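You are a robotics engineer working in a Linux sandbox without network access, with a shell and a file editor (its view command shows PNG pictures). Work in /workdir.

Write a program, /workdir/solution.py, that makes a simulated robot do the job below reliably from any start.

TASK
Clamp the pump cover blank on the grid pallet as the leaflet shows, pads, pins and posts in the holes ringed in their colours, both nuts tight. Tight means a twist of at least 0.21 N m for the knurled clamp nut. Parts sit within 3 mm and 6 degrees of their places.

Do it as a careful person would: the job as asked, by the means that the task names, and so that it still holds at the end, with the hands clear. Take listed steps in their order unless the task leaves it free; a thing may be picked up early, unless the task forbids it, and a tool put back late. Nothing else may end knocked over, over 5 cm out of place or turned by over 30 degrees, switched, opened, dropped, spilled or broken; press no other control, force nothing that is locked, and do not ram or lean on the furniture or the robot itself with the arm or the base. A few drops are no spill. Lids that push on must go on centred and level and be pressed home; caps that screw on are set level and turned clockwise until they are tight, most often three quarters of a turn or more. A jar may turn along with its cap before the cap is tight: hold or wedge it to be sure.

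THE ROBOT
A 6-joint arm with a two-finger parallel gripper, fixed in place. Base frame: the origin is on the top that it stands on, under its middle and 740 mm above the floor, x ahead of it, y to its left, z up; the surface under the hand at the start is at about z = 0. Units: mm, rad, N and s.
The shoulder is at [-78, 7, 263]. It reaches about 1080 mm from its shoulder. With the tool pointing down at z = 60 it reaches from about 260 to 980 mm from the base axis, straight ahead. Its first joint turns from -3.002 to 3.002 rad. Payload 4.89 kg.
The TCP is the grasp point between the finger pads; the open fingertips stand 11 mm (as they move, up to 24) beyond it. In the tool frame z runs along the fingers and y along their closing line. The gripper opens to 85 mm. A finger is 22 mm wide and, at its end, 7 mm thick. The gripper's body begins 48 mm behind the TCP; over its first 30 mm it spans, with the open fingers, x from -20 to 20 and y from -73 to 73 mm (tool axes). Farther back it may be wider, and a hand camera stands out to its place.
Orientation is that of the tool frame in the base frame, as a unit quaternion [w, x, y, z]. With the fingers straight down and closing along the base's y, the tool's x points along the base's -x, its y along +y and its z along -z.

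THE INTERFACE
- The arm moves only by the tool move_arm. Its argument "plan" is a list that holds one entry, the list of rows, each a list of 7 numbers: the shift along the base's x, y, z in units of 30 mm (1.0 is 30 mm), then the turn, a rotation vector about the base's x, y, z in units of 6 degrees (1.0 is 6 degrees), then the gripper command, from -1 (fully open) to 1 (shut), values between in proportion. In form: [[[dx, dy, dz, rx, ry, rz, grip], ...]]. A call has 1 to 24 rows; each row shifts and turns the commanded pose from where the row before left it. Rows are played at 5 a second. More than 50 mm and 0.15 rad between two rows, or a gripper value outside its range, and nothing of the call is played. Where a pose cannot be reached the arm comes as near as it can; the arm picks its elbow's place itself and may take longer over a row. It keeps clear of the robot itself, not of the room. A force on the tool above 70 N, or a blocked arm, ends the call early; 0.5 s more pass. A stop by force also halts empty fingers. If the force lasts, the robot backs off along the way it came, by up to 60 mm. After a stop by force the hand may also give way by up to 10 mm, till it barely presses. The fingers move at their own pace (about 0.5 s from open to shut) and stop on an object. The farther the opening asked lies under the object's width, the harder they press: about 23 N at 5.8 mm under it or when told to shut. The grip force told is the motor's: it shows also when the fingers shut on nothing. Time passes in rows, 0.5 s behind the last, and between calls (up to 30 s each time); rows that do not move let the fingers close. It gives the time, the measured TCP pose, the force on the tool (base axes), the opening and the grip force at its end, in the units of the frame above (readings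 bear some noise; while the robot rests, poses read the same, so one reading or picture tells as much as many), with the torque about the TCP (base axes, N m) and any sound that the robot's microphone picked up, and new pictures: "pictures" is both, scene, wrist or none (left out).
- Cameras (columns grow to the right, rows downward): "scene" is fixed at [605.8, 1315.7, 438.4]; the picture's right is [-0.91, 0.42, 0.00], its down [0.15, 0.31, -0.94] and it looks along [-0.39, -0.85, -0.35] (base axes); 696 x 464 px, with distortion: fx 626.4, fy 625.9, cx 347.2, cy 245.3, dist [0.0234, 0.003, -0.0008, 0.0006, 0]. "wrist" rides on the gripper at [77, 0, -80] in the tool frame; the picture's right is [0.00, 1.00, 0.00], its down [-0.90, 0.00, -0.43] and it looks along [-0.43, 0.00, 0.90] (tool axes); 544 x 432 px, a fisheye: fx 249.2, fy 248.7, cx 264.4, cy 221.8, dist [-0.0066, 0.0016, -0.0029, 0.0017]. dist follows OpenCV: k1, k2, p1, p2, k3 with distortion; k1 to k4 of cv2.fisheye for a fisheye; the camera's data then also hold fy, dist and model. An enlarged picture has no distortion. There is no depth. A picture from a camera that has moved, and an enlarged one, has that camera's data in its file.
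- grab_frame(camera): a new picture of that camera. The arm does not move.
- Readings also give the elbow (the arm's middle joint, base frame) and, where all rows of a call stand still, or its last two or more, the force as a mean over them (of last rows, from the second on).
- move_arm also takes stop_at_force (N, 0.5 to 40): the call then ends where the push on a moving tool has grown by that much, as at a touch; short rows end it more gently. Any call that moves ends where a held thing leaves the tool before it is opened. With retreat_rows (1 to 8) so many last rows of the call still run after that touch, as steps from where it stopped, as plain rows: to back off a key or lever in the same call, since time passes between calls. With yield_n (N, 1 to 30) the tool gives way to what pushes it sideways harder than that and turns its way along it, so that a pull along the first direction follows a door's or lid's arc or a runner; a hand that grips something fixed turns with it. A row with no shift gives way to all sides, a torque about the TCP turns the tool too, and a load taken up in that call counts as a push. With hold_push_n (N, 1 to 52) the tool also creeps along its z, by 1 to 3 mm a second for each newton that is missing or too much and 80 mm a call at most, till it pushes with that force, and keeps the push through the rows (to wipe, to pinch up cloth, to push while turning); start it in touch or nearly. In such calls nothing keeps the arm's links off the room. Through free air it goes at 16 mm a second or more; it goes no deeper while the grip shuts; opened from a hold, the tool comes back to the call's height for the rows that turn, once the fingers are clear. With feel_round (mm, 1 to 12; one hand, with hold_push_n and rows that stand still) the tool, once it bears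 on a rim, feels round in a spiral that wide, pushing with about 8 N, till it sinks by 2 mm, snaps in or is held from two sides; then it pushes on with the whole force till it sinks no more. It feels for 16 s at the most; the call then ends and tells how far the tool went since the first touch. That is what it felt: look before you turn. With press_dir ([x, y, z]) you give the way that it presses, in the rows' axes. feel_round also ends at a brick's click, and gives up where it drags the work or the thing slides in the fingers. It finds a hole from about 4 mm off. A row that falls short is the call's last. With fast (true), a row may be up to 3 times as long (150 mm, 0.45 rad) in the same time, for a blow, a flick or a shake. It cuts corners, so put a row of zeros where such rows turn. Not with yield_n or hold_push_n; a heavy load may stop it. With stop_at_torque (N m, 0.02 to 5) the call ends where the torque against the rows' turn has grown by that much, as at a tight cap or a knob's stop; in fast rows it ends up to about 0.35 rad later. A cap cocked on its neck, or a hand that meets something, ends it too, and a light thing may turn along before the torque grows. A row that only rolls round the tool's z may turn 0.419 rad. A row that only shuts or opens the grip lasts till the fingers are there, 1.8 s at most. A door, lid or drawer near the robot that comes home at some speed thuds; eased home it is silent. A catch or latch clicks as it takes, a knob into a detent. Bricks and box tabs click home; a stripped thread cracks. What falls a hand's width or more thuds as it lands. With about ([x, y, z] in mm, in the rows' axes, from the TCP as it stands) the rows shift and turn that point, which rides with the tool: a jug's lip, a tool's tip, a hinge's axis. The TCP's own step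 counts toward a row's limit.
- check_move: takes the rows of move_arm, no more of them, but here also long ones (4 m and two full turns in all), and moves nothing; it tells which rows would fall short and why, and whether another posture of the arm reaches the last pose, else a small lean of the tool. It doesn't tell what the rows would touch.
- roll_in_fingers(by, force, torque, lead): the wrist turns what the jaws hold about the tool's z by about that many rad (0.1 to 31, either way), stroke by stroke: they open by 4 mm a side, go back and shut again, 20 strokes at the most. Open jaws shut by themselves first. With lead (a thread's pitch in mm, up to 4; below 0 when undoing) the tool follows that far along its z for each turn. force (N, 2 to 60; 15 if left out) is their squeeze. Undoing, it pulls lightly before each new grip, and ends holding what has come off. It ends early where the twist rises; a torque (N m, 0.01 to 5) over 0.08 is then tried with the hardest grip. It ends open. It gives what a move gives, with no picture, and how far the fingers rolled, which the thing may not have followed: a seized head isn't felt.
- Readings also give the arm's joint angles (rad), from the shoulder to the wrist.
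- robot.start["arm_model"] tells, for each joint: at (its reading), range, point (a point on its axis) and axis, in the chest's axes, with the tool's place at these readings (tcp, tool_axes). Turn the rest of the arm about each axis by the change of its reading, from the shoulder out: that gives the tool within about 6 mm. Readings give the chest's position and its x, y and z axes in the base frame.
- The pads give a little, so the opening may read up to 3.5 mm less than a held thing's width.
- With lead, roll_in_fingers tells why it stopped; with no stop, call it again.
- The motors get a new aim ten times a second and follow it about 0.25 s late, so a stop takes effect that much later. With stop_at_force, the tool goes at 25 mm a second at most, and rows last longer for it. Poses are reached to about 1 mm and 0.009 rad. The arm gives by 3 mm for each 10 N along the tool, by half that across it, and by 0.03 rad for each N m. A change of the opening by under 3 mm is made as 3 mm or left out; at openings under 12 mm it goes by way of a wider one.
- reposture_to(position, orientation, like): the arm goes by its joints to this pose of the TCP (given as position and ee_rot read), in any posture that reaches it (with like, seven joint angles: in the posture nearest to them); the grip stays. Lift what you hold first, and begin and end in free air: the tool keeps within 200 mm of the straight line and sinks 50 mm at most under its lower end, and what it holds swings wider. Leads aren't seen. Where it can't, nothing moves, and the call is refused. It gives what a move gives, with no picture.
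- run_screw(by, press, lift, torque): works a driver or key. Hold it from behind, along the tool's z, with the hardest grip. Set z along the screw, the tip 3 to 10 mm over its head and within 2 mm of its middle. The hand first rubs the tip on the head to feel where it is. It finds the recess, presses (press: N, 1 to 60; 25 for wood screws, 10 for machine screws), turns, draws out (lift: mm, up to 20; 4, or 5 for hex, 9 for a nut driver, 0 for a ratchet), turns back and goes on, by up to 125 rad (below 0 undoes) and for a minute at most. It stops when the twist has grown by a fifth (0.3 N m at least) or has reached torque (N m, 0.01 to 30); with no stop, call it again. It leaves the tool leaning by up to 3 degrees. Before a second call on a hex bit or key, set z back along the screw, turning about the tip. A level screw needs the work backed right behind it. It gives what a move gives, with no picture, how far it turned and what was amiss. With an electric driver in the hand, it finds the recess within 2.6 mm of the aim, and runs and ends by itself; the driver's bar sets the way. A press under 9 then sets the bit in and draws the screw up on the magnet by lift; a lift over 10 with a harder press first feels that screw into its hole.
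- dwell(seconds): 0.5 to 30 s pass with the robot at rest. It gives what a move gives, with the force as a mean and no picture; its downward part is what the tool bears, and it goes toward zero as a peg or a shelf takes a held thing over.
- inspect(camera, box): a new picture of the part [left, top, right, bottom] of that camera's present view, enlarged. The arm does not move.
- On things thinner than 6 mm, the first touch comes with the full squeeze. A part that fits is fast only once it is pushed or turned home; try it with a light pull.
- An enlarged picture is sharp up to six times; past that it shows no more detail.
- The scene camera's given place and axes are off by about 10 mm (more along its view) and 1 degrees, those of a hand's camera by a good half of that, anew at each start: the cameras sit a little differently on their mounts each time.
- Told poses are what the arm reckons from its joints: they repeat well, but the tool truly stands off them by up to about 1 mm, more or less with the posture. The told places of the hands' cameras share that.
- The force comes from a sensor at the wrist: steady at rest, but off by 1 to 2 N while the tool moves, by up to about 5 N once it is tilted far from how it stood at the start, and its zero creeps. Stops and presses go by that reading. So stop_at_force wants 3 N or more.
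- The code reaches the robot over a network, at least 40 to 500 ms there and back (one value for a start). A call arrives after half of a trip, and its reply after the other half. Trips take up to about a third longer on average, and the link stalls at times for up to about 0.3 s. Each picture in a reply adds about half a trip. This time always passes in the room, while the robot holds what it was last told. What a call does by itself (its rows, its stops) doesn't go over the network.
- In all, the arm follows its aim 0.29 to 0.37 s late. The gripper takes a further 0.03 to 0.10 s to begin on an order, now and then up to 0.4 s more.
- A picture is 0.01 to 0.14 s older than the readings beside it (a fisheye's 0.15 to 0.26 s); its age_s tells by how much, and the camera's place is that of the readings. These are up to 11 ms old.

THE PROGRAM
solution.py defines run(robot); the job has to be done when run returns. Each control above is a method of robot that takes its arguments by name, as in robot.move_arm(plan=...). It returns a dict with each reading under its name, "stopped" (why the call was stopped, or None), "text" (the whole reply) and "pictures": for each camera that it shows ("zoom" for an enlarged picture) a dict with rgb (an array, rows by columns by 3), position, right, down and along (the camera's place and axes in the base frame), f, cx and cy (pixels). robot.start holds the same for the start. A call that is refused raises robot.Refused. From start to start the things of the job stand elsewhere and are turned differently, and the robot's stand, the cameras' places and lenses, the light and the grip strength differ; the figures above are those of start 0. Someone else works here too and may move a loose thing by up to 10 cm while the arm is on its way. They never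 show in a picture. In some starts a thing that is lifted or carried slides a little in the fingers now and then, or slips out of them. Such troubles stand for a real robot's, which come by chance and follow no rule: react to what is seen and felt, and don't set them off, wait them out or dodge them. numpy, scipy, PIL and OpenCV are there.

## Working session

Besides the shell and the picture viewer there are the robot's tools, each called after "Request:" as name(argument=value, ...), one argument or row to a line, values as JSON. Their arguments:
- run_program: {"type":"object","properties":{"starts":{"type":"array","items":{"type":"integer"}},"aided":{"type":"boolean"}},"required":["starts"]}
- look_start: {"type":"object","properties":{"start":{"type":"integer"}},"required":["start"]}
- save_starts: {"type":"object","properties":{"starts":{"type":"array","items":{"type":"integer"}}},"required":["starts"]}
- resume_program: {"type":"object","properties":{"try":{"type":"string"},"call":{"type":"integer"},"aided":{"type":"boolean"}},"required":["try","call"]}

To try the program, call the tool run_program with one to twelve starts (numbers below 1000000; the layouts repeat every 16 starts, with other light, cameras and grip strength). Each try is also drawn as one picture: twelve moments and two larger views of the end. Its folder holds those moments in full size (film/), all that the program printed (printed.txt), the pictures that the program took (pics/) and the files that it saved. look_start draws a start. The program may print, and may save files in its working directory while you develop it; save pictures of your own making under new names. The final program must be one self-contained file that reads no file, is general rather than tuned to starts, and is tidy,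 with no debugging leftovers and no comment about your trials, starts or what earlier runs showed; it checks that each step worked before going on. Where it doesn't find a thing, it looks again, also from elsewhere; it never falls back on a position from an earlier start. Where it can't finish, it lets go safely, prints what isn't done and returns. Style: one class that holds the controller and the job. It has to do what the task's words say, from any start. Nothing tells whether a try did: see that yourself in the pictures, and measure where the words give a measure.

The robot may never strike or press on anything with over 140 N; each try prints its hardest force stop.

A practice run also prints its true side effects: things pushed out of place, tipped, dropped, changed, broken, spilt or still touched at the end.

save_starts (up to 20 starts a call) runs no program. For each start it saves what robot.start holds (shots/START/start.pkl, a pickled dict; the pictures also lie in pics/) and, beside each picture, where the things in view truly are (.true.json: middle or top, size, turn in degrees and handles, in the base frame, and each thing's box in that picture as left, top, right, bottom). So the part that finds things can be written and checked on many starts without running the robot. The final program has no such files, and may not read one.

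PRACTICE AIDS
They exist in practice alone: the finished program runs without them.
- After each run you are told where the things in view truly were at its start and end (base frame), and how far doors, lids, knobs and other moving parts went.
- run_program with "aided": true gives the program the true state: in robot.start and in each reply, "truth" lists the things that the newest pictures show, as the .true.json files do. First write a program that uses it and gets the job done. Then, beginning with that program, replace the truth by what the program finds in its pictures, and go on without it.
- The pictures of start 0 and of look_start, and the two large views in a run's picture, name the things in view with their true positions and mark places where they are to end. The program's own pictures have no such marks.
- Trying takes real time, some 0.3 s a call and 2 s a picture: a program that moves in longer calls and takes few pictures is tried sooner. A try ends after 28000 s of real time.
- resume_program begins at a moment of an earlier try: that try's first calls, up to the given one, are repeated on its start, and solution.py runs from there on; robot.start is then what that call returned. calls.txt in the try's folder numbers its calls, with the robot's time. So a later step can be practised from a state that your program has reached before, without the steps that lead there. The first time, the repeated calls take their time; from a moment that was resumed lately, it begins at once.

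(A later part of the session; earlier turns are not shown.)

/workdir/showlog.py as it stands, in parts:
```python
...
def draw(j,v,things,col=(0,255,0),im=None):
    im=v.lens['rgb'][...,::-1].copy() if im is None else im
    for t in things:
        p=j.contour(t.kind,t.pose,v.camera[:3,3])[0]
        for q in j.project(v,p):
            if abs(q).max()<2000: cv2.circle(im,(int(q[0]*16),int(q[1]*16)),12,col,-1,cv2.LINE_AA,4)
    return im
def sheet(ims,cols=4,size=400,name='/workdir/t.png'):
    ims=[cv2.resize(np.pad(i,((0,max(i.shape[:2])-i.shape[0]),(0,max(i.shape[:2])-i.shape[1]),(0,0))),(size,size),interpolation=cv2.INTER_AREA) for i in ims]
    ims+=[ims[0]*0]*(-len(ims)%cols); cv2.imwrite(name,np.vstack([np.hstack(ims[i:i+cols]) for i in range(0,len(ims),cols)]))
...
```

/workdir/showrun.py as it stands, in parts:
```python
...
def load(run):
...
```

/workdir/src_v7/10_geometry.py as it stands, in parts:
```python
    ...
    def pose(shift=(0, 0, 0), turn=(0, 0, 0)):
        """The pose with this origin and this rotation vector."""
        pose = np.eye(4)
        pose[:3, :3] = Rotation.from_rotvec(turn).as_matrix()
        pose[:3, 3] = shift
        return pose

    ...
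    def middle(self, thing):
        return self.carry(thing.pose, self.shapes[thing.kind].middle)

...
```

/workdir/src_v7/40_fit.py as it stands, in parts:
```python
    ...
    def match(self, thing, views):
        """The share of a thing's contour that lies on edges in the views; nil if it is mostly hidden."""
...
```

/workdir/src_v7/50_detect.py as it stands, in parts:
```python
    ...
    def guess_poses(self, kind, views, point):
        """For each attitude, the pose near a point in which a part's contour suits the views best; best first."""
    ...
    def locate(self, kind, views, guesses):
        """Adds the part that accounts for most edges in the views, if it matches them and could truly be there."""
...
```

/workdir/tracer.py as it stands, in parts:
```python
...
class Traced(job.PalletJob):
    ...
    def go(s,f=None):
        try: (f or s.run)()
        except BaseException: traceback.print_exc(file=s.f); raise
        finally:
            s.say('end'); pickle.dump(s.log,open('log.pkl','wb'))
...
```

View /workdir/t.png

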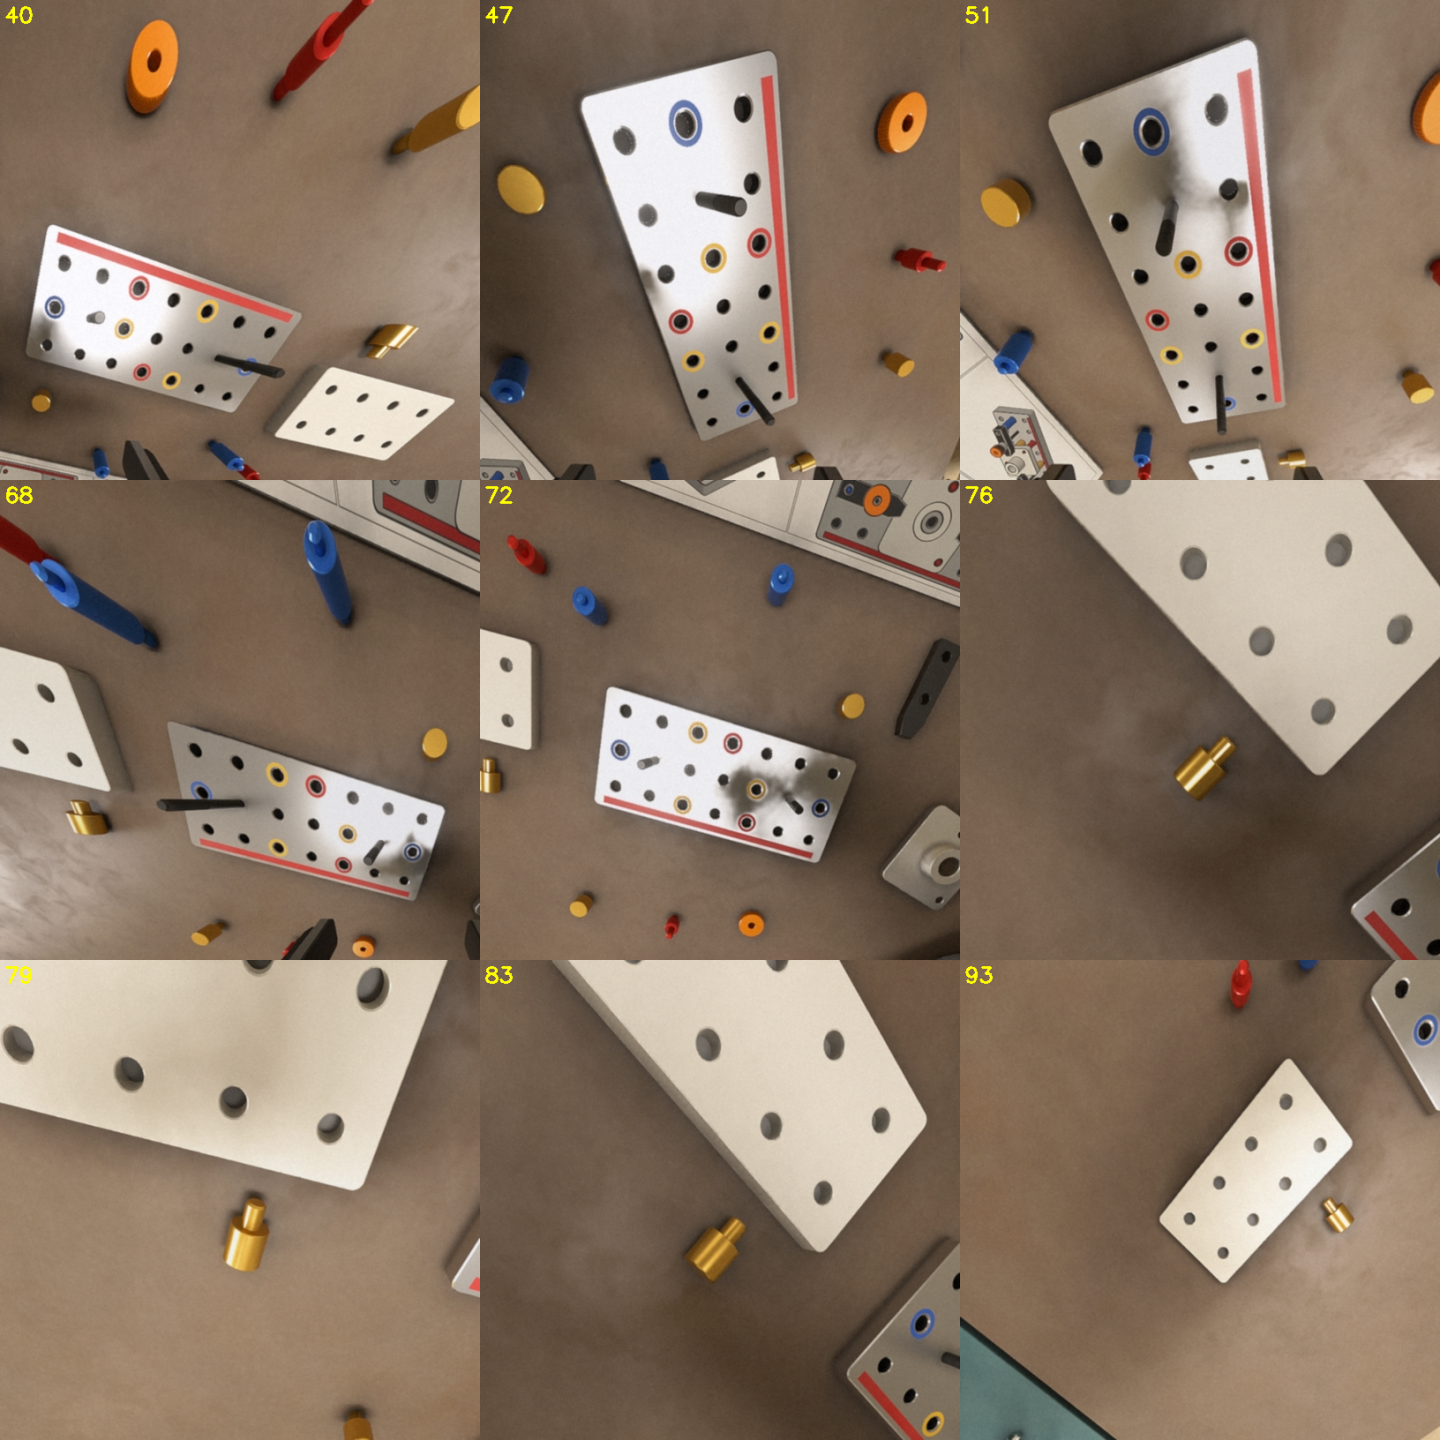

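```bash
cd /workdir && cat dev_solution.py && cat > solution.py <<'EOF'
import sys; sys.path.insert(0,'/workdir')
from tracer import *
def run(robot):
    t=Traced(robot); t.go(t.survey)
    print([(x.kind,t.middle(x).round().tolist()) for x in t.things])
EOF
cat src/00_head.py src/40_fit.py
```

```text
import sys
sys.path.insert(0,'/workdir')
import tracer
def run(robot):
    tracer.Traced(robot).go()
"""Clamps the pump cover blank on the grid pallet, step by step as the leaflet shows.

All things are found with the hand camera, by fitting their outlines to the edges in its pictures.
Poses are 4 x 4 matrices in the base frame (mm). A part's frame lies in the middle of its foot.
"""
from itertools import product
from types import SimpleNamespace as Record

import cv2
import numpy as np
from scipy.fft import fft2, ifft2
from scipy.ndimage import gaussian_filter1d
from scipy.optimize import least_squares
from scipy.spatial.transform import Rotation

UP = np.array([0.0, 0.0, 1.0])

# The arm: its shoulder, its links, and the joint ranges in which it keeps off its own mast.
SHOULDER = np.array([60.0, 0.0, 263.0])
UPPER_ARM, FOREARM, SIDE_STEP, WRIST, HAND = 425.0, 392.0, 134.0, 100.0, 242.3
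JOINTS_LOW = np.array([-1.82, -0.60, 0.25, -1.00, 0.35, -2.95])
JOINTS_HIGH = np.array([2.40, 1.80, 2.76, 4.60, 2.80, 2.95])
FULL_OPENING = 85.0
BACK_OFF = 70.0  # how far from a part the hand stops for a last look
FLOOR = 45.0  # what lies on the table is crossed at least this high, known or not
CARRY = 26.0  # how high over the table a part is carried, so that it would not fall far
HOVER = 18.0  # how far above its entry a part stops for a last look
DETOUR = 3.0  # the cost of setting a part down to take it afresh
DRAG_PUSH = 8.0  # how hard the tips bear on a part that they drag, over what the sensor reads in free air

# The pallet's frame has x along its grid of holes and y away from its red stripe.
PITCH, DECK = 35.0, 18.0
RINGS = {"pad": [(-1, 1), (-1, -1), (1, 0)], "pin": [(0, 1), (1, -1)], "post": [(-3, 0), (3, 0)]}
STUDS, STUD_TOP = (-70.0, 70.0), 84.0
PEGS = tuple(RINGS)
ROUND = PEGS + ("washer", "nut")
THINGS = {"pad": 3, "pin": 2, "blank": 1, "post": 2, "arm": 2, "washer": 2, "nut": 2, "holder": 1}

# The parts in the leaflet's order. width: where the fingers take it; tips: how high over its foot they
# end; seat: the height of its foot when it is home; entry: how far it goes in on the way there;
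# slack: how far short of its seat it may seem to be when it is let go.
PARTS = {
    "pad": Record(width=20, tips=15.5, seat=6, entry=12, slack=6.5),
    "pin": Record(width=16, tips=15.5, seat=6, entry=12, slack=6.5),
    "blank": Record(width=40, tips=16, seat=38, entry=16, slack=5),
    "post": Record(width=18, tips=23, seat=6, entry=12, slack=6.5),
    "arm": Record(width=22, tips=3, seat=50, entry=34, slack=4),
    "washer": Record(width=22, tips=2.3, seat=66, entry=18, slack=6),
    "nut": Record(width=30, tips=3, seat=76, entry=8, slack=11),
}
NUT_TORQUE, THREAD_LEAD = 0.3, 1.25

# Colours are complex numbers, log(red / green) + j log(green / blue); a hue is the angle of one.
HUES = {"pad": 1.29, "nut": 1.08, "pin": 0.17, "post": 3.96}
TABLE_COLOUR = 0.12 + 0.12j

# How the pallet is viewed: distance, slant, side, the tool's yaw, and the line of sight in the tool's axes.
PALLET_VIEWS = (
    (330, 0, 0, -2.4, (-0.1, 0)), (220, 0, 0, -1.6, (-0.6, 0)), (250, 0.4, 3.1, -1.5, (-0.1, 0)),
    (220, 0, 0, -0.8, (-0.1, 0.45)), (330, 0, 0, 0, (-0.1, -0.4)), (250, 0.4, 1.2, 0, (-0.1, 0)),
    (250, 0.4, 0, 0.5, (-0.1, 0)), (200, 0, 0, 0.8, (-0.1, 0)), (330, 0, 0, 0.8, (-0.5, 0)),
    (330, 0, 0, 1.6, (-0.1, 0.4)), (250, 0.4, -1.2, 2, (-0.1, 0)), (220, 0, 0, 2.4, (-0.1, -0.45)),
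)

# How far a fit may move a thing that rests on a known surface: mm along x, y, z, then rad about them.
RESTING = (10, 10, 0.3, 0.001, 0.001, 0.2)
FREE = (10, 10, 10, 0.3, 0.3, 0.3)


class PalletJob:
    """The controller and the job."""

    def __init__(self, robot):
        self.robot = robot
        self.mishaps = RuntimeError, ValueError, IndexError, robot.Refused
        self.shapes = self.make_shapes()
        self.things = [self.thing("stand", np.eye(4))]
        self.pallet = None
        self.held = None
        self.lost = None
        self.refuted = []
        self.tried = []
        self.mounts = []
        self.camera_fix = np.eye(4)
        self.joint_errors = np.zeros(6)
        self.opening = FULL_OPENING
        self.note(robot.start)
        self.make_view(robot.start["pictures"]["wrist"])

    # ------------------------------------------------------------------ fitting shapes to pictures

    def edges(self, view, thing, reach):
        """Finds the picture's edges within reach (mm) of a thing's visible contour.

        For each point of the contour it gives how far aside the edge lies (mm), how clear it is
        (0 to 1), and the direction in which the point would have to move to get there.
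        """
        eye = view.camera[:3, 3]
        points, tangents, marks = self.contour(thing.kind, thing.pose, eye)
        total = len(points)
        shown = self.visible(view, points, [thing])
        points, tangents = points[shown], tangents[shown]
        if len(points) < 8:
            return None
        across = np.cross(points - eye, tangents)
        across /= np.linalg.norm(across, axis=1, keepdims=True).clip(1e-6)
        pixels = self.project(view, points)
        along = self.project(view, points + 0.1 * tangents) - pixels
        along /= np.linalg.norm(along, axis=1, keepdims=True).clip(1e-9)
        normals = along[:, ::-1] * [1, -1]
        scale = 10 * ((self.project(view, points + 0.1 * across) - pixels) * normals).sum(1)
        span = max(1.5, reach * np.median(abs(scale)))
        steps = np.arange(-np.ceil(span) - 2, np.ceil(span) + 2.1, 0.5)
        profiles = 0
        for slide in -1.5, 0, 1.5:
            spots = ((pixels + slide * along)[:, None] + normals[:, None] * steps[:, None]).astype(np.float32)
            profiles += cv2.remap(view.image, spots, None, cv2.INTER_LINEAR, borderMode=cv2.BORDER_REPLICATE)
        slopes = np.linalg.norm(gaussian_filter1d(profiles, 1.5, axis=1, order=1, mode="nearest"), axis=2) / 1.5
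        before, slope, after = slopes[:, :-2], slopes[:, 1:-1], slopes[:, 2:]
        clear = np.where((slope > before) & (slope >= after), slope ** 2 / (slope ** 2 + 0.03 ** 2), 0)
        best = np.arange(len(points)), (clear * slope ** 0.3 * np.exp(-(steps[1:-1] / span) ** 2)).argmax(1)
        bend = (before[best] - 2 * slope[best] + after[best]).clip(max=-1e-9)
        aside = steps[1:-1][best[1]] + 0.25 * ((before[best] - after[best]) / bend).clip(-1, 1)
        grain = 1 / abs(scale).clip(0.05)
        return Record(points=points, across=across, aside=aside * grain * np.sign(scale), clear=clear[best],
                      grain=grain, marks=marks[shown], share=len(points) / total)

    @staticmethod
    def weights(edges, reach):
        """Weights that make a whole contour count about as much as a dozen good measurements."""
        noise = 0.1 + 0.3 * edges.grain
        agree = 1 / (1 + (edges.aside / np.maximum(1.5 * noise, reach / 3)) ** 2)
        return 12 * edges.clear * agree ** 2 / noise ** 2 / max(len(noise), 60)

    def fit(self, thing, views, spread, axes=np.eye(3), reaches=(3, 2, 1.5, 1, 0.7)):
        """Moves a thing to where the views show it, and gives how well it matches them (0 to 1).

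        spread tells how far it may be off: mm along the axes, then rad about them.
        """
        stiffness, moved = np.diag(1 / np.square(spread)), np.zeros(6)
        for reach in reaches:
            centre = self.carry(thing.pose, self.shapes[thing.kind].middle)
            matrix, pull = stiffness.copy(), -stiffness @ moved
            for edges in filter(None, (self.edges(view, thing, reach) for view in views)):
                effect = np.c_[edges.across @ axes, np.cross(edges.points - centre, edges.across) @ axes]
                weighted = effect.T * self.weights(edges, reach)
                matrix += weighted @ effect
                pull += weighted @ edges.aside
            step = np.linalg.solve(matrix, pull)
            moved += step
            turn, axis = axes @ step[3:], thing.pose[:3, 2]
            if thing.kind in ROUND:
                turn -= axis * (axis @ turn)
            thing.pose = self.pose(centre + axes @ step[:3], turn) @ self.shifted(thing.pose, -centre)
        return self.match(thing, views)

    def match(self, thing, views):
        """The share of a thing's contour that lies on edges in the views; nil if it is mostly hidden."""
        scores = []
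        for edges in (self.edges(view, thing, 1.0) for view in views):
            if edges and edges.share > (0.1 if thing is self.pallet else 0.3):
                hits = edges.clear * np.exp(-0.5 * (edges.aside / (0.25 + 0.7 * edges.grain)) ** 2)
                scores.append(np.mean([hits[part].mean() for part in (edges.marks, ~edges.marks) if part.sum() > 3]))
        return float(np.mean(scores)) if scores else 0.0

    def calibrate(self, views, lifts=(0,)):
        """Finds how the camera truly sits on the hand and how far the joints read off, from views of the pallet."""
        holes = np.array([(i * PITCH, j * PITCH, DECK) for i in (-3, -1, 1, 3) for j in (-1, 1)])
        rough, fix, sightings = self.pallet.pose, self.camera_fix, []
        for view in views:
            if self.refind_pallet(view, 25, lifts, (10, 10, 10, 0.03, 0.03, 0.2)):
                sightings.append((view, self.project(view, self.carry(self.pallet.pose, holes))))
            self.pallet.pose = rough
        if len(sightings) < 5:
            raise RuntimeError("the pallet shows in too few pictures")
        probes = [self.hand_down(SHOULDER + (reach, 0, -230), 0) for reach in (350, 500, 650)]

        def misfit(guess):
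            self.pallet.pose = rough @ self.pose(guess[:3], guess[3] * UP)
            self.camera_fix = fix @ self.pose(guess[4:7], guess[7:10])
            self.joint_errors = np.r_[guess[10:], 0]
            for view in views:
                self.place_view(view)
            errors = [self.project(view, self.carry(self.pallet.pose, holes)) - pixels for view, pixels in sightings]
            strays = [(self.true_pose(probe) - probe)[:3, 3] for probe in probes]
            return np.r_[np.ravel(errors), 2 * self.pallet.pose[2, 3], 0.5 * np.ravel(strays), 150 * guess[10:]]

        best = least_squares(misfit, np.zeros(15), loss="soft_l1", x_scale="jac").x
        if np.median(abs(misfit(best))) > 1.5:
            raise RuntimeError("the pictures of the pallet do not agree")
```

Request:
run_program(
  starts=[4008],
  aided=true,
)

```text
start 4008: the program ran to its end; ended at 375 s after 157 calls; force stops 0; side effects: none; picture: runs/044_start4008/film.png
truly, at the start (base frame, mm): rest pad middle [404.0, 337.0, 16.0], turned 3.0 degrees; rest pad middle [565.0, 332.0, 10.0], turned 45.0 degrees; rest pad middle [440.0, -11.0, 16.0], turned -107.0 degrees; locating pin middle [668.0, 175.0, 24.0], turned -119.0 degrees; locating pin middle [330.0, 259.0, 24.0], turned -118.0 degrees; heel post middle [615.0, 151.0, 26.0], turned 35.0 degrees; heel post middle [549.0, 8.0, 26.0], turned -109.0 degrees; pump cover blank middle [247.0, -44.0, 17.0], turned -150.0 degrees; clamp arm middle [415.0, -80.0, 8.0], turned -49.0 degrees; thick washer middle [380.0, -129.0, 5.0], turned -94.0 degrees; clamp arm middle [196.0, -173.0, 8.0], turned -14.0 degrees; thick washer middle [334.0, -245.0, 5.0], turned -45.0 degrees; knurled clamp nut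 middle [279.0, 178.0, 7.0], turned 49.0 degrees; knurled clamp nut middle [327.0, -185.0, 7.0], turned -157.0 degrees; pallet leaflet middle [646.0, -81.0, 133.0], turned -135.0 degrees; grid pallet middle [440.0, 126.0, 42.0], turned -135.0 degrees
truly, at the end (base frame, mm): rest pad middle [404.0, 337.0, 16.0], turned 3.0 degrees; rest pad middle [565.0, 332.0, 10.0], turned 45.0 degrees; rest pad middle [440.0, -11.0, 16.0], turned -107.0 degrees; locating pin middle [668.0, 175.0, 24.0], turned -119.0 degrees; locating pin middle [330.0, 259.0, 24.0], turned -118.0 degrees; heel post middle [615.0, 151.0, 26.0], turned 35.0 degrees; heel post middle [549.0, 8.0, 26.0], turned -109.0 degrees; pump cover blank middle [247.0, -44.0, 17.0], turned -150.0 degrees; clamp arm middle [415.0, -80.0, 8.0], turned -49.0 degrees; thick washer middle [380.0, -129.0, 5.0], turned -94.0 degrees; clamp arm middle [196.0, -173.0, 8.0], turned -14.0 degrees; thick washer middle [334.0, -245.0, 5.0], turned -45.0 degrees; knurled clamp nut middle [279.0, 178.0, 7.0], turned 49.0 degrees; knurled clamp nut middle [327.0, -185.0, 7.0], turned -157.0 degrees; pallet leaflet middle [646.0, -81.0, 133.0], turned -135.0 degrees; grid pallet middle [440.0, 126.0, 42.0], turned -135.0 degrees
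Cannot look at [697. 661.]: no free way leads there.
[('stand', [0.0, -44.0, 165.0]), ('pallet', [440.0, 126.0, 42.0]), ('leaflet', [757.0, -187.0, 750.0]), ('arm', [415.0, -80.0, 8.0]), ('pad', [405.0, 337.0, 16.0]), ('pad', [440.0, -11.0, 16.0]), ('post', [550.0, 8.0, 26.0]), ('post', [616.0, 151.0, 26.0]), ('pin', [668.0, 175.0, 24.0]), ('nut', [281.0, 178.0, 7.0]), ('pin', [330.0, 260.0, 24.0]), ('nut', [564.0, 330.0, 15.0]), ('blank', [246.0, -44.0, 17.0]), ('washer', [379.0, -129.0, 5.0]), ('nut', [326.0, -185.0, 7.0]), ('washer', [333.0, -245.0, 5.0]), ('holder', [651.0, 307.0, 9.0]), ('arm', [196.0, -173.0, 8.0])]
```

```bash
cd /workdir && cp job_v7.py solution.py && cat runs/044_start4008/trace.txt | cut -c1-200; cat t_v.py; cat showlog.py
```

```text
[   0      0s    0r] find_pallet
[   4      4s    5r] view_leaflet
[  18     41s   25r] measure_pallet
[  55     93s   65r] search  
[  58    111s   74r]   add arm [414.86 -80.27   7.98] tilt 0 m0.00 pic17 err [-0.14 -0.27 -0.02] tilt 0
[  58    111s   74r]   add pad [404.71 337.26  16.44] tilt 0 m0.00 pic17 err [0.71 0.26 0.44] tilt 0
[  58    111s   74r]   add pad [439.93 -11.09  16.44] tilt 0 m0.00 pic17 err [-0.07 -0.09  0.44] tilt 0
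[  58    111s   74r]   add post [549.63   8.29  25.74] tilt 0 m0.00 pic17 err [ 0.63  0.29 -0.26] tilt 0
[  58    111s   74r]   add post [615.6  151.03  25.74] tilt 0 m0.00 pic17 err [ 0.6   0.03 -0.26] tilt 0
[  58    111s   74r]   add pin [668.11 174.87  23.74] tilt 0 m0.00 pic17 err [ 0.11 -0.13 -0.26] tilt 0
[  58    111s   74r]   add nut [280.84 178.06   6.74] tilt 0 m0.00 pic17 err [ 1.84  0.06 -0.26] tilt 0
[  58    111s   74r]   add pad [246.13 -43.94  16.46] tilt 0 m0.00 pic17 err [-193.87  -32.94    0.46] tilt 0
[  58    111s   74r]   add pin [330.39 259.98  23.74] tilt 0 m0.00 pic17 err [ 0.39  0.98 -0.26] tilt 0
[  58    111s   75r]   examine nut 
[  67    124s   90r]     add nut [563.62 330.42  14.98] tilt 90 m0.00 pic20 err [284.62 152.42   7.98] tilt 0
[  71    140s   99r]   add blank [246.1  -44.16  16.94] tilt 0 m0.00 pic21 err [-0.9  -0.16 -0.06] tilt 0
[  71    140s   99r]   add washer [ 379.12 -129.27    4.86] tilt 0 m0.00 pic21 err [-0.88 -0.27 -0.14] tilt 0
[  71    140s   99r]   add nut [ 326.34 -185.15    6.75] tilt 0 m0.00 pic21 err [-0.66 -0.15 -0.25] tilt 0
[  71    140s   99r]   add washer [ 332.51 -245.4     4.86] tilt 0 m0.00 pic21 err [-1.49 -0.4  -0.14] tilt 0
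[  75    155s  107r]   add holder [650.95 307.43   8.59] tilt 0 m0.00 pic22 
[  91    198s  137r]   add arm [ 196.19 -173.22    7.99] tilt 0 m0.00 pic26 err [ 0.19 -0.22 -0.01] tilt 0
[  91    198s  137r]   examine pad 
[ 100    210s  148r]   examine pad 
[ 120    272s  200r] search  
[ 157    375s  282r] end
"""view logged pics from several runs: t_v.py run:idx,idx[:kinds] ..."""
from showrun import *
ims=[]
for a in sys.argv[1:]:
    r,idx,*k=a.split(':'); j,at,log=load(r)
    for i in eval('['+idx+']'):
        v=at(i); im=draw(j,v,[t for t in j.things if k and t.kind in k[0]]); cv2.putText(im,f'{r[-2:]}:{i}',(5,25),0,0.8,(0,255,255),2); ims.append(im)
sheet(ims,cols=min(4,len(ims)),size=400)
import sys; from dev import *
def load(run):
    n=int(run.split('start')[1].split('_')[0].strip('/')); log=pickle.load(open(f'/workdir/runs/{run}/log.pkl','rb'))
    j=job.PalletJob(Stub(0)); V=[]
    for e in log:
        j.tool=e['tool']; j.reading=dict(width=e['opening']); v=j.make_view(e['pic']); v.tag=e['tag']; v.truth=e.get('truth'); v.entry=e; V.append(v)
    return j,V,n
def draw(j,v,things,col=(0,255,0),im=None):
    im=v.lens['rgb'][...,::-1].copy() if im is None else im
    for t in things:
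        p=j.contour(t.kind,t.pose,v.camera[:3,3])[0]
        for q in j.project(v,p):
            if abs(q).max()<2000: cv2.circle(im,(int(q[0]*16),int(q[1]*16)),12,col,-1,cv2.LINE_AA,4)
    return im
def sheet(ims,cols=4,size=400,name='/workdir/t.png'):
    ims=[cv2.resize(np.pad(i,((0,max(i.shape[:2])-i.shape[0]),(0,max(i.shape[:2])-i.shape[1]),(0,0))),(size,size),interpolation=cv2.INTER_AREA) for i in ims]
    ims+=[ims[0]*0]*(-len(ims)%cols); cv2.imwrite(name,np.vstack([np.hstack(ims[i:i+cols]) for i in range(0,len(ims),cols)]))
if __name__=='__main__':
    j,V,n=load(sys.argv[1]); idx=eval(sys.argv[2]) if len(sys.argv)>2 else range(len(V))
    sheet([draw(j,V[i],[t for t in j.things+truth(n%16) if t.kind in('stand','leaflet')]) for i in idx])
```

```bash
cd /workdir && cat src/60_handle.py
```

```text
    # ------------------------------------------------------------------ choosing grips

    def resting(self, kind, tool, width):
        """How a part is best put down from a grip: its pose over the origin, its tilt, and what that costs.

        It is to stand as nearly upright as the hand allows. A flat one may be let go aslant, to tip flat.
        """
        shape, balls, options = self.shapes[kind], self.hand_balls(width + 8), []
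        for tilt in 0, 0 if kind in PEGS else 0.75, np.pi / 2, np.pi:
            pose = self.pose(turn=(0, tilt, 0)) @ self.pose(turn=-np.arctan2(tool[1, 2], tool[0, 2]) * UP)
            foot = self.carry(pose, np.vstack([shape.corners, 0 * UP]))[:, 2].min()
            hand = self.carry(pose @ tool, balls[:, :3])[:, 2] - balls[:, 3] - np.where(balls[:, 3] < 5, 1.2, 5)
            pose[:3, 3] = *-self.carry(pose, shape.middle)[:2], -min(foot, hand.min())
            if (pose @ tool)[2, 2] < -0.53:
                options.append(Record(pose=pose, tilt=tilt, cost=3.5 * tilt + max(foot - hand.min(), 0)))
        return min(options, key=lambda option: option.cost)

    def grip(self, kind, tool, turns, width, cost, along=0.0, skew=0.0):
        """One style of grip: the tool's poses in the part's frame, for each turn about the part's axis.

        A skewed grip comes at the part out of true, and turns it into line as the fingers shut.
        """
        tools, holds = (np.array([self.pose((along, 0, 0), (turn + aside) * UP) @ tool for turn in turns])
                        for aside in (skew, 0))
        lean = np.arccos(np.clip(-tool[2, 2], -1, 1))
        return Record(tools=tools, holds=holds, width=width, span=(width + 28 * abs(np.sin(skew))) / np.cos(skew),
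                      lean=lean, cost=cost + 4 * abs(skew) + 0.6 * (tool[2, 0] < -1e-6),
                      detour=DETOUR + 3 * min(lean, 1) + self.resting(kind, holds[0], width).cost,
                      direct=not skew and lean < (0.01 if kind == "nut" else 1))

    def grips(self, kind):
        """The ways to take a part: from its top with the hand leaning, from its foot, and from its side."""
        part, shape, grips = PARTS[kind], self.shapes[kind], []
        body = shape.solids[0]
        all_round, either_way = np.arange(24) * np.pi / 12, np.array([0, np.pi])
        upside_down = self.pose((body.low + body.high - 2) * UP, (np.pi, 0, 0))

        def from_top(lean, width, corner=None, lower=0.0):
            corner = corner or np.clip((2.5 if part.tips < 10 else 6) / (np.tan(abs(lean)) + 1e-6), 4, 11)
            side = 1 if lean > 0 else -1
            tool = self.hand_down((side * corner, 0, part.tips - lower), 0, lean)
            return tool @ self.pose((side * 11, 0, -self.fingertip(width)))

        def from_side(lean, width, height, depth, roll=0.0):
            return self.hand_down(height * UP, 0, lean) @ self.pose((depth - self.fingertip(width)) * UP, roll * UP)

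        for lean in [0.0] + [side * lean for lean in (0.1, 0.2, 0.35, 0.5, 0.65, 0.8, 0.95) for side in (1, -1)]:
            if kind == "arm":
                for skew, along in product((0, 0.3, -0.3, 0.6, -0.6), (-8, -22, 10)):
                    grips.append(self.grip(kind, from_top(lean, part.width), either_way, part.width,
                                           0.3 * (along != -8), along, skew))
                grips.append(self.grip(kind, from_top(lean, 80), either_way + np.pi / 2, 80, 3))
                continue
            tools = [from_top(lean, part.width)]
            if kind in HUES:
                tools.append(upside_down @ tools[0])
            if kind in PEGS and abs(lean) > 0.6:
                clear_of_table = 22 * np.cos(lean) - part.width / 2 + 2
                tools += [from_top(lean, part.width, clear_of_table, lower) for lower in (1.5, 8)]
            grips += [self.grip(kind, tool, all_round, part.width, 0.1 * rank) for rank, tool in enumerate(tools)]
        if kind in ROUND:
            for slant, side, along in product((-0.4, 0, 0.4), (1, -1), (0, 6, -6)):
                depth = (part.width / 2 - 2.5 - 11 * abs(np.sin(slant))) / np.cos(slant)
                tool = from_side(side * (np.pi / 2 + slant), part.width, (body.low + body.high) / 2 + along, depth)
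                grips.append(self.grip(kind, tool, all_round, part.width, 0.1 * abs(along)))
        if kind == "arm":
            grips += [self.grip(kind, from_side(side * np.pi / 2, 80, 8, 6), either_way + np.pi / 2, 80, 3)
                      for side in (1, -1)]
        if kind != "blank":
            length = np.ptp(shape.corners[:, 2]) + 2 * (kind in PEGS)
            for roll in np.pi / 2, -np.pi / 2:
                tool = from_side(np.pi / 2, length, shape.middle[2], 5 * (kind in PEGS), roll)
                grips.append(self.grip(kind, tool, all_round, length, 2))
        return grips

    def rate(self, tools, opening, ignore, rise, back_off=0.0):
        """What it costs to work at each tool pose, with room to rise and to back off; infinite if there is none."""
        free = self.room(tools, opening, ignore) > 0
        for shifts in np.tile(rise * UP, (len(tools), 1)), -back_off * tools[:, :3, 2]:
            if free.any():
                free[free] = self.room_along(tools[free], shifts[free], opening, ignore) > 0
        costs = np.full(len(tools), np.inf)
        if free.any():
            tools = tools[free]
            tilt = np.arccos((-tools[:, 2, 2]).clip(-1, 1))
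            cramp = 10 - self.room(self.shifted(tools, 10 * UP), opening, ignore).clip(max=10)
            costs[free] = 3 * tilt + 3 * tilt ** 2 + 0.02 * cramp ** 2 + 0.05 * self.effort(tools)
        return costs

    def rate_pick(self, part, grip, opening):
        """What it costs to take a part by each turn of a grip; one like a grip that has missed costs more."""
        tools = part.pose @ grip.tools
        costs = self.rate(tools, opening, [part], 15, BACK_OFF)
        for shutting in np.arange(grip.width, opening - 4, 12):
            free = costs < np.inf
            costs[free] += np.where(self.room(tools[free], shutting, [part]) > -3, 0, np.inf)
        return costs + 4 * self.times_tried(tools)

    def times_tried(self, tools):
        """For each tool pose, how many grips that missed, and how many drags, ended in one like it."""
        aside = np.linalg.inv(np.reshape(self.tried, (-1, 1, 4, 4))) @ tools
        near = np.linalg.norm(aside[..., :3, 3], axis=-1) < 12
        return (near & (abs(aside[..., 1, 1] * aside[..., 2, 2]) > 0.9)).sum(0)

    def plan_picks(self, parts, seat, play):
        """The best ways to pick up one of the parts, each with whether it can go straight on to the seat.

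        play is how much wider than the part the fingers are to stand as they come round it.
        """
        def least_cost(grip):
            return grip.cost + (6 * grip.lean if grip.direct else grip.detour)

        plans = []
        for grip, part in product(sorted(self.grips(parts[0].kind), key=least_cost), parts):
            if len(plans) > 12 and least_cost(grip) > min(plan.cost for plan in plans) + 2.5:
                break
            opening = min(grip.span + play, FULL_OPENING)
            picking = self.rate_pick(part, grip, opening)
            placing = np.full(len(picking), np.inf)
            if grip.direct and picking.min() < np.inf:
                placing = self.rate(self.pallet.pose @ seat @ grip.holds, grip.width + 8, [part], BACK_OFF)
            if part.kind in ROUND:
                placing[:] = placing.min()
            costs = grip.cost + picking + np.minimum(placing, grip.detour)
            plans += [Record(part=part, width=grip.width, opening=opening, tool=grip.tools[i], hold=grip.holds[i],
                             cost=costs[i], direct=placing[i] < grip.detour)
                      for i in np.argsort(costs)[:3] if costs[i] < np.inf]
        return sorted(plans, key=lambda plan: plan.cost)

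    # ------------------------------------------------------------------ handling parts

    def forget(self, part):
        """Strikes a part from the list; the search for it begins where it was last known."""
        self.things = [thing for thing in self.things if thing is not part]
        self.lost = part

    def refute(self, part):
        """Strikes a part from the list as one that may never have been there."""
        self.forget(part)
        self.refuted.append(Record(kind=part.kind, middle=self.middle(part)))

    def look_again(self, part):
        """Fits a part anew in a close view, whichever way round it lies."""
        known, best, place = part.pose, 0.0, part.pose
        view = self.close_view(self.middle(part), self.shapes[part.kind].size + 15)
        for (x, y), pose in product(product((0, -4, 4), repeat=2), self.look_alikes(part)):
            if best < 0.75 or x == y == 0:
                part.pose = self.shifted(pose, (x, y, 0))
                self.fit(part, [view] + part.views, FREE if part.views else RESTING, reaches=(4, 3, 3, 2, 1, 0.7))
                match = self.match(part, [view])
                if match > best:
                    best, place = match, part.pose
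        if best < (0.42 if np.linalg.norm((place - known)[:3, 3]) < 2.5 else 0.58):
            part.pose = known
            self.refute(part)
            raise RuntimeError(f"the {part.kind} is no longer where it was")
        part.pose = place
        if part.views:
            self.settle(part)

    def holding(self):
        """Whether the fingers stand as far apart as the held part is wide."""
        return self.held is not None and -4 < self.reading["width"] - self.held.width < 2

    def reach_for(self, plans):
        """Brings the open fingers round a part by the first plan that can be carried out, and gives that plan."""
        tools = np.array([plan.part.pose @ plan.tool for plan in plans])
        self.set_opening(plans[0].opening)
        chosen = self.travel(tools @ self.pose(-BACK_OFF * UP), lambda index: [tools[index]])
        plan, part = plans[chosen], plans[chosen].part
        self.set_opening(plan.opening)
        self.look_again(part)
        tool = part.pose @ plan.tool
        if np.linalg.norm(tool[:3, 3] - tools[chosen, :3, 3]) > 5 \
                or np.linalg.norm(self.turn_between(tool, tools[chosen])) > 0.15:
            raise RuntimeError(f"the {part.kind} lies otherwise than it seemed")
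        self.move(tool @ self.pose(-45 * UP), step=15)
        if self.touch(tool, 10):
            self.tried.append(tool)
            self.forget(part)
            raise RuntimeError(f"the fingers met something on the way to the {part.kind}")
        return plan

    def pick(self, kind, seat):
        """Picks up the handiest loose part of a kind, and tells whether it can go straight to its seat.

        A part that has come to lie on something is taken first, since it may be in the way.
        """
        loose = [thing for thing in self.things if thing.kind == kind and thing.seat is None]
        loose = [part for part in loose if self.lowest(part) > 5] or loose
        if not loose:
            raise RuntimeError(f"there is no {kind} to be found")
        plans = self.plan_picks(loose, seat, 12) or self.plan_picks(loose, seat, 5)
        if not plans:
            self.drag_clear(loose[0])
            raise RuntimeError(f"the {kind} had to be dragged clear")
        plan = self.reach_for(plans)
        self.held = part = plan.part
        part.grip, part.width = np.linalg.inv(plan.hold), plan.width
        self.set_opening(0)
        if not self.holding():
            self.tried.append(self.tool)
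            if self.reading["width"] < 3:
                self.refute(part)
            raise RuntimeError(f"the fingers did not get the {kind}")
        self.lift_clear()
        return plan.direct

    def lift_clear(self):
        """Raises the held part straight off the table, or out of whatever it is in or on."""
        part, foot = self.held, self.lowest(self.held)
        rise = 12 if foot < 3 else np.clip(STUD_TOP + HOVER - foot, 0, PARTS[part.kind].entry + HOVER)
        self.move(self.shifted(self.tool, rise * UP), step=15)

    def plan_drags(self, part):
        """Ways to drag a part to a freer place: a pose with the edge of the shut tips on its top, and a pull."""
        body = self.carry(part.pose, self.shapes[part.kind].solids[0].corners)
        top = np.r_[body[:, :2].mean(0), body[:, 2].max()]
        asides = np.vstack([share * (body - top) * (1, 1, 0) for share in (0, 0.4, 0.8)])
        asides = asides[np.unique((5 * asides / self.shapes[part.kind].size).round(), axis=0, return_index=True)[1]]
        asides = asides[(self.distance(part, top + asides) < 2) | ~asides.any(1)]
        points = self.load_points(part.kind, self.shifted(part.pose, 3 * UP))
        angles = np.arange(24) * np.pi / 12
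        pulls = np.vstack([length * np.c_[np.cos(angles), np.sin(angles), 0 * angles] for length in (15, 30, 45)])
        passing = self.gaps(points + np.array([0.3, 0.6, 1])[:, None, None, None] * pulls[:, None], part).min((0, 2))
        pulls = pulls[passing > min(self.gaps(points, part).min(), 1) - 1.5]
        freedom = sum(self.gaps(top + height * UP + pulls, part) for height in (20, 60)) / 2
        pulls = pulls[np.argsort(0.05 * np.linalg.norm(pulls, axis=1) - freedom)]
        tools, costs = [], []
        for lean, (x, y) in product((0.4, 0.7, 1.0, 1.18), ((1, 0), (-1, 0), (0, 1), (0, -1))):
            edge = self.pose(turn=(lean * y, -lean * x, 0)) @ self.pose((-11 * x, -7 * y, -self.fingertip(0)))
            for aside, yaw in product(asides, angles):
                tools.append(self.hand_down(top + aside, yaw) @ edge)
                costs.append(abs(y) + 0.2 * np.linalg.norm(aside))
        tools = np.array(tools)
        costs += np.where(self.room(self.shifted(tools, 5 * UP), 0) > 0, 0, np.inf)
        costs[costs < np.inf] += self.rate(tools[costs < np.inf], 0, [part], 5, BACK_OFF)
        tools = tools[np.argsort(costs)[:min(np.isfinite(costs).sum(), 80)]]
        ways = [(tool, pull) for pull in pulls[:12]
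                for tool in tools[self.room_along(tools, pull, 0, [part]) > 0][:2]]
        return sorted(ways, key=lambda way: self.times_tried(self.shifted(*way)).sum())

    def drag_clear(self, part):
        """Drags a part that the fingers cannot get round to a freer place."""
        ways = self.plan_drags(part)
        try:
            self.set_opening(0)
            tool, pull = ways[self.travel([tool @ self.pose(-BACK_OFF * UP) for tool, _ in ways])]
            self.tried.append(self.shifted(tool, pull))
            self.move(self.shifted(tool, 5 * UP), step=15)
            push = DRAG_PUSH + self.reading["contact_force"][2]
            met = self.touch(self.shifted(tool, -8 * UP), 5)
            if met:
                rows = self.rows([self.shifted(self.tool, pull)], 1.6)
                self.play([self.row()] * 6 + rows, hold_push_n=max(push, 1), press_dir=[0, 0, -1])
            raised = self.shifted(self.tool, 6 * UP)
            self.move(raised, raised @ self.pose(-BACK_OFF * UP), step=15)
            if not met:
                raise RuntimeError(f"there is no {part.kind} where one seemed to be")
        except RuntimeError:
            self.refute(part)
            raise
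        part.pose = self.shifted(part.pose, pull / 2)
        self.forget(part)

    def view_past_fingers(self):
        return self.close_view(self.carry(self.tool, np.array([20.0, 0, 40])), 130)

    def check_grip(self, view, strict=False):
        """Tells whether a view shows that the held part has slid along the pads, and notes where to.

        A picture tells too little of a small shift along the line of sight, so that does not count.
        With strict, the part must clearly show between the fingers.
        """
        if not self.holding():
            raise RuntimeError(f"the {self.held.kind} has left the fingers")
        part, known, closing = self.held, self.held.pose, self.tool[:3, 1]
        onward = np.cross(closing, UP) / np.linalg.norm(np.cross(closing, UP))
        axes = np.c_[onward, closing, np.cross(onward, closing)]
        corners, middle = self.shapes[part.kind].corners, self.middle(part)
        sights = self.carry(known, corners) - view.camera[:3, 3]
        sights /= np.linalg.norm(sights, axis=1, keepdims=True)
        best = self.fit(part, [view], (0.6, 0.2, 0.6, 0.003, 0.015, 0.003), axes, (2, 1.5, 1, 0.7)) + 0.1
        place = known
        for x, z in product((0, -4, 4, -8, 8), (0, -5, -10)):
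            if best < 0.78 or x == z == 0:
                part.pose = self.shifted(known, axes @ (x, 0, z))
                match = self.fit(part, [view], (3, 0.2, 2, 0.003, 0.06, 0.003), axes, (4, 3, 2, 1.5, 1, 0.7, 0.7))
                merit = match - 0.01 * abs((self.middle(part) - middle) @ onward)
                if match > 0.5 and merit > best:
                    best, place = merit, part.pose
        shifts = self.carry(place, corners) - self.carry(known, corners)
        slid = np.linalg.norm(np.cross(shifts, sights), axis=1).max() > 2
        if slid:  # a fit tends to put the part a little too far from the eye
            part.grip = np.linalg.inv(self.tool) @ self.shifted(place, -1.5 * sights.mean(0))
        self.put_tool(self.tool)
        if strict and place is known and best < 0.6:
            raise RuntimeError(f"the {part.kind} has been pushed askew in the fingers")
        return slid

    def check_pallet(self, view):
        """Tells whether a view shows the pallet in its place; if not, it is looked for from further off."""
        known = self.pallet.pose
        in_place = self.fit(self.pallet, [view], (1.5, 1.5, 0.1, 1e-4, 1e-4, 0.003), reaches=(2, 1.5, 1, 0.7)) > 0.55
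        self.put_pallet(self.pallet.pose if in_place else known)
        if not in_place and not any(self.refind_pallet(self.look_at(known[:3, 3], 380, 240, slant), 130)
                                    for slant in (0, 0.4)):
            raise RuntimeError("the pallet is not to be seen")
        return in_place

    def bring_over(self, places, rise, back_off=0.0):
        """Carries the held part to that far above the best of these poses, and gives that pose."""
        part = self.held
        tools = places @ np.linalg.inv(part.grip)
        costs = self.rate(tools, part.width + 8, [part], BACK_OFF, back_off)
        order = np.argsort(costs)[:np.isfinite(costs).sum()]
        return places[order[self.travel(self.shifted(tools[order], rise * UP), lambda index: [tools[order[index]]])]]

    def let_go(self, direction):
        """Opens the fingers a little and draws them off that way."""
        part, self.held = self.held, None
        self.set_opening(part.width + 8)
        self.move(self.shifted(self.tool, 20 * direction), step=10)
        self.move(self.shifted(self.tool, (BACK_OFF - 20) * direction))

    def free_places(self, part):
        """Poses on the table that have room for a part and are handy for the arm."""
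        grid = np.array(list(product(range(-300, 301, 20), range(-130, 201, 20), [8])))
        spots = self.carry(self.pallet.pose, grid)
        gaps = self.gaps(spots, part) - self.shapes[part.kind].size
        spots, gaps = spots[gaps > 5], gaps[gaps > 5]
        remote = (abs(np.linalg.norm((spots - SHOULDER)[:, :2], axis=1) - 520) - 130).clip(0)
        merit = gaps.clip(max=60) - remote - 0.03 * np.linalg.norm(spots - self.middle(part), axis=1)
        best = spots[np.argsort(-merit)[:12]] * (1, 1, 0)
        turns = np.arange(12) * np.pi / 6
        return np.reshape([self.pose(spot, turn * UP) for spot in best for turn in turns], (-1, 4, 4))

    def set_aside(self):
        """Puts the held part on a free spot of the table; one that cannot stand is laid ready for a better grip."""
        part = self.held
        rest, places = self.resting(part.kind, np.linalg.inv(part.grip), part.width), self.free_places(part)
        if rest.tilt and part.kind in PEGS:
            ready = self.rate(places @ self.hand_down(30 * UP, np.pi, -0.65), 30, [part], 15, BACK_OFF) < np.inf
            places = places[ready] if ready.any() else places
        place = self.bring_over(places @ rest.pose, CARRY, BACK_OFF)
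        self.check_grip(self.view_past_fingers())
        tool = place @ np.linalg.inv(part.grip)
        self.move(self.shifted(tool, 20 * UP))
        self.touch(self.shifted(tool, -10 * UP), 6)
        self.let_go(-self.tool[:3, 2])
        part.pose, part.views = place, []
        if rest.cost > 1:
            self.forget(part)
            self.examine(part.kind, self.middle(part), [place])
        else:
            part.pose[2, 3] = 0

    def put_down(self):
        """Frees the hand of what it holds: sets that aside or, where that cannot be done, straight down."""
        try:
            if self.holding():
                self.lift_clear()
                self.set_aside()
        except RuntimeError as trouble:
            print(f"Cannot set the part aside: {trouble}.")
        part = self.held
        if self.holding():
            self.touch(self.shifted(self.tool, -(self.lowest(part) + 10) * UP), 6)
            self.let_go(-self.tool[:3, 2])
        elif part:
            self.held = None
            self.set_opening(max(self.reading["width"], part.width) + 8)
        if part:
            self.forget(part)

    def lower_onto(self, seat):
        """Lowers the held part into its seat till it bears; a nut ends on the top of its stud."""
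        part, entry = self.held, PARTS[self.held.kind].entry
        turns = np.arange(24 if part.kind in ROUND else 1) * np.pi / 12
        seats = np.array([seat @ self.pose(turn=turn * UP) for turn in turns])
        if part.kind == "nut":
            seats = seats[abs(self.joints(self.pallet.pose @ seats @ np.linalg.inv(part.grip))[:, 5] + 1) < 1.3]

        def too_high():
            if not self.holding():
                raise RuntimeError(f"the {part.kind} has left the fingers")
            return part.pose[2, 3] - (self.pallet.pose @ seat)[2, 3] > PARTS[part.kind].slack

        found_afresh = False
        for _ in range(3):
            turned = np.linalg.inv(self.pallet.pose) @ self.bring_over(self.pallet.pose @ seats, entry + HOVER)
            view = self.view_past_fingers()
            if self.check_grip(view) and part.kind == "nut":
                raise RuntimeError("the nut has slid off the middle of the fingers")
            found_afresh = not found_afresh and not self.check_pallet(view)
            if found_afresh:
                continue
            goal = self.pallet.pose @ turned @ np.linalg.inv(part.grip)
            self.move(self.shifted(goal, (entry + HOVER) * UP), self.shifted(goal, (entry + 9) * UP), step=15)
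            self.touch(self.shifted(goal, -6 * UP), 9)
            if too_high():  # go on from where the chamfer has led it
                self.touch(self.shifted(self.tool, (goal[2, 3] - self.tool[2, 3] - 6) * UP), 9)
            if too_high():
                self.feel_round()
            if too_high():
                self.check_grip(self.view_past_fingers(), strict=True)
            if not too_high():
                return
            self.lift_clear()
        raise RuntimeError(f"the {part.kind} does not go home")

    def feel_round(self):
        self.play([self.row()] * 5, hold_push_n=9, feel_round=3, press_dir=[0, 0, -1])

    def tighten(self):
        """Turns the nut between the fingers till the twist is reached."""
        for _ in range(4):
            reading = self.note(self.robot.roll_in_fingers(by=20, force=20, torque=NUT_TORQUE, lead=THREAD_LEAD))
            self.opening = reading["width"]
            if "rose to the torque" in reading["text"]:
                return
        raise RuntimeError("the nut does not get tight")

    def screw_on(self):
        """Starts the held nut on its thread under a light push, tries it with a pull, and runs it down."""
        start = self.shifted(self.tool, 3 * UP)
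        for attempt in range(3):
            if attempt:
                self.move(start)
                self.feel_round()
            self.play([self.row()] * 5, hold_push_n=4)
            self.play([self.row(turn=-0.2 * UP)] * 10, hold_push_n=4)
            if self.touch(self.shifted(self.tool, 5 * UP), 8):
                return self.tighten()
        raise RuntimeError("the nut does not take the thread")

    def retighten(self, nut):
        """Takes a nut that is on its stud and turns it tight."""
        grip = self.grips("nut")[0]
        tools = nut.pose @ grip.tools
        costs = self.rate(tools, grip.width + 12, [nut], BACK_OFF) + abs(self.joints(tools)[:, 5] + 0.5)
        self.reach_for([Record(part=nut, opening=grip.width + 12, tool=grip.tools[i]) for i in np.argsort(costs)[:8]])
        self.tighten()
        self.move(self.shifted(self.tool, BACK_OFF * UP), step=15)

    def shows_in(self, part, seat):
        """Whether a close view from where the hand is shows the part in its seat."""
        part.pose = self.pallet.pose @ seat
        view = self.close_view(self.middle(part), self.shapes[part.kind].size + 15)
        return self.fit(part, [view], (1, 1, 0.5, 0.005, 0.005, 0.02), reaches=(2, 1.5, 1, 0.7)) > 0.55

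    def examine_seat(self, kind, seat, point):
        """Looks for a part that was lost near a point of the pallet; it may be home after all."""
        self.check_pallet(self.look_at(self.carry(self.pallet.pose, DECK * UP), 300, 140))
        home = self.pallet.pose @ seat
        self.examine(kind, point, [self.shifted(home, rise * UP) for rise in range(0, PARTS[kind].entry + 3, 4)])
        for part in self.things:
            if part.kind == kind and self.over(part, seat) < 3:
                turn = np.cross(home[:3, 2], part.pose[:3, 2]) if kind in ROUND else self.turn_between(home, part.pose)
                if np.linalg.norm(turn) < 0.08 and part.pose[2, 2] > 0:
                    if kind == "nut":
                        part.pose, part.views = self.shifted(home, (part.pose - home)[:3, 3]), []
                    elif abs(part.pose[2, 3] - home[2, 3]) < 3:
                        part.pose, part.seat = home, seat
```

```bash
cd /workdir && cat > t_u2.py <<'EOF'
from showrun import *
j,at,log=load('044_start4008')
views=[at(i) for i in (18,19,20)]
base=list(j.things); ims=[]
for kind in 'nut','pad':
    j.things=list(base); P=np.array([565,332,25.])
    t0=time.time(); j.locate(kind,views,j.guess_poses(kind,views,P)[:40])
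    p=j.things[-1]; print(kind,p.kind,j.middle(p).round(1),p.pose[:3,2].round(2),round(j.match(p,views),2),[round(j.match(p,[v]),2) for v in views],round(time.time()-t0,1))
    ims+=[draw(j,v,[p])[200:440,180:420] for v in views]
sheet(ims,cols=3,size=360)
EOF
python3 t_u2.py; grep -l "examine \(nut\|pad\)" runs/*/trace.txt | wc -l; ls runs/*/log.pkl | wc -l; du -sh runs; df -h /workdir | tail -1
```

```text
nut nut [563.5 330.5  15. ] [-0.71 -0.7   0.  ] 0.45 [0.41, 0.57, 0.38] 9.3
pad pad [565.5 332.1   9.9] [-0.71  0.71  0.  ] 0.76 [0.78, 0.73, 0.78] 8.2
49
112
13G	runs
/dev/vda        252G   15G   67G  18% /
```

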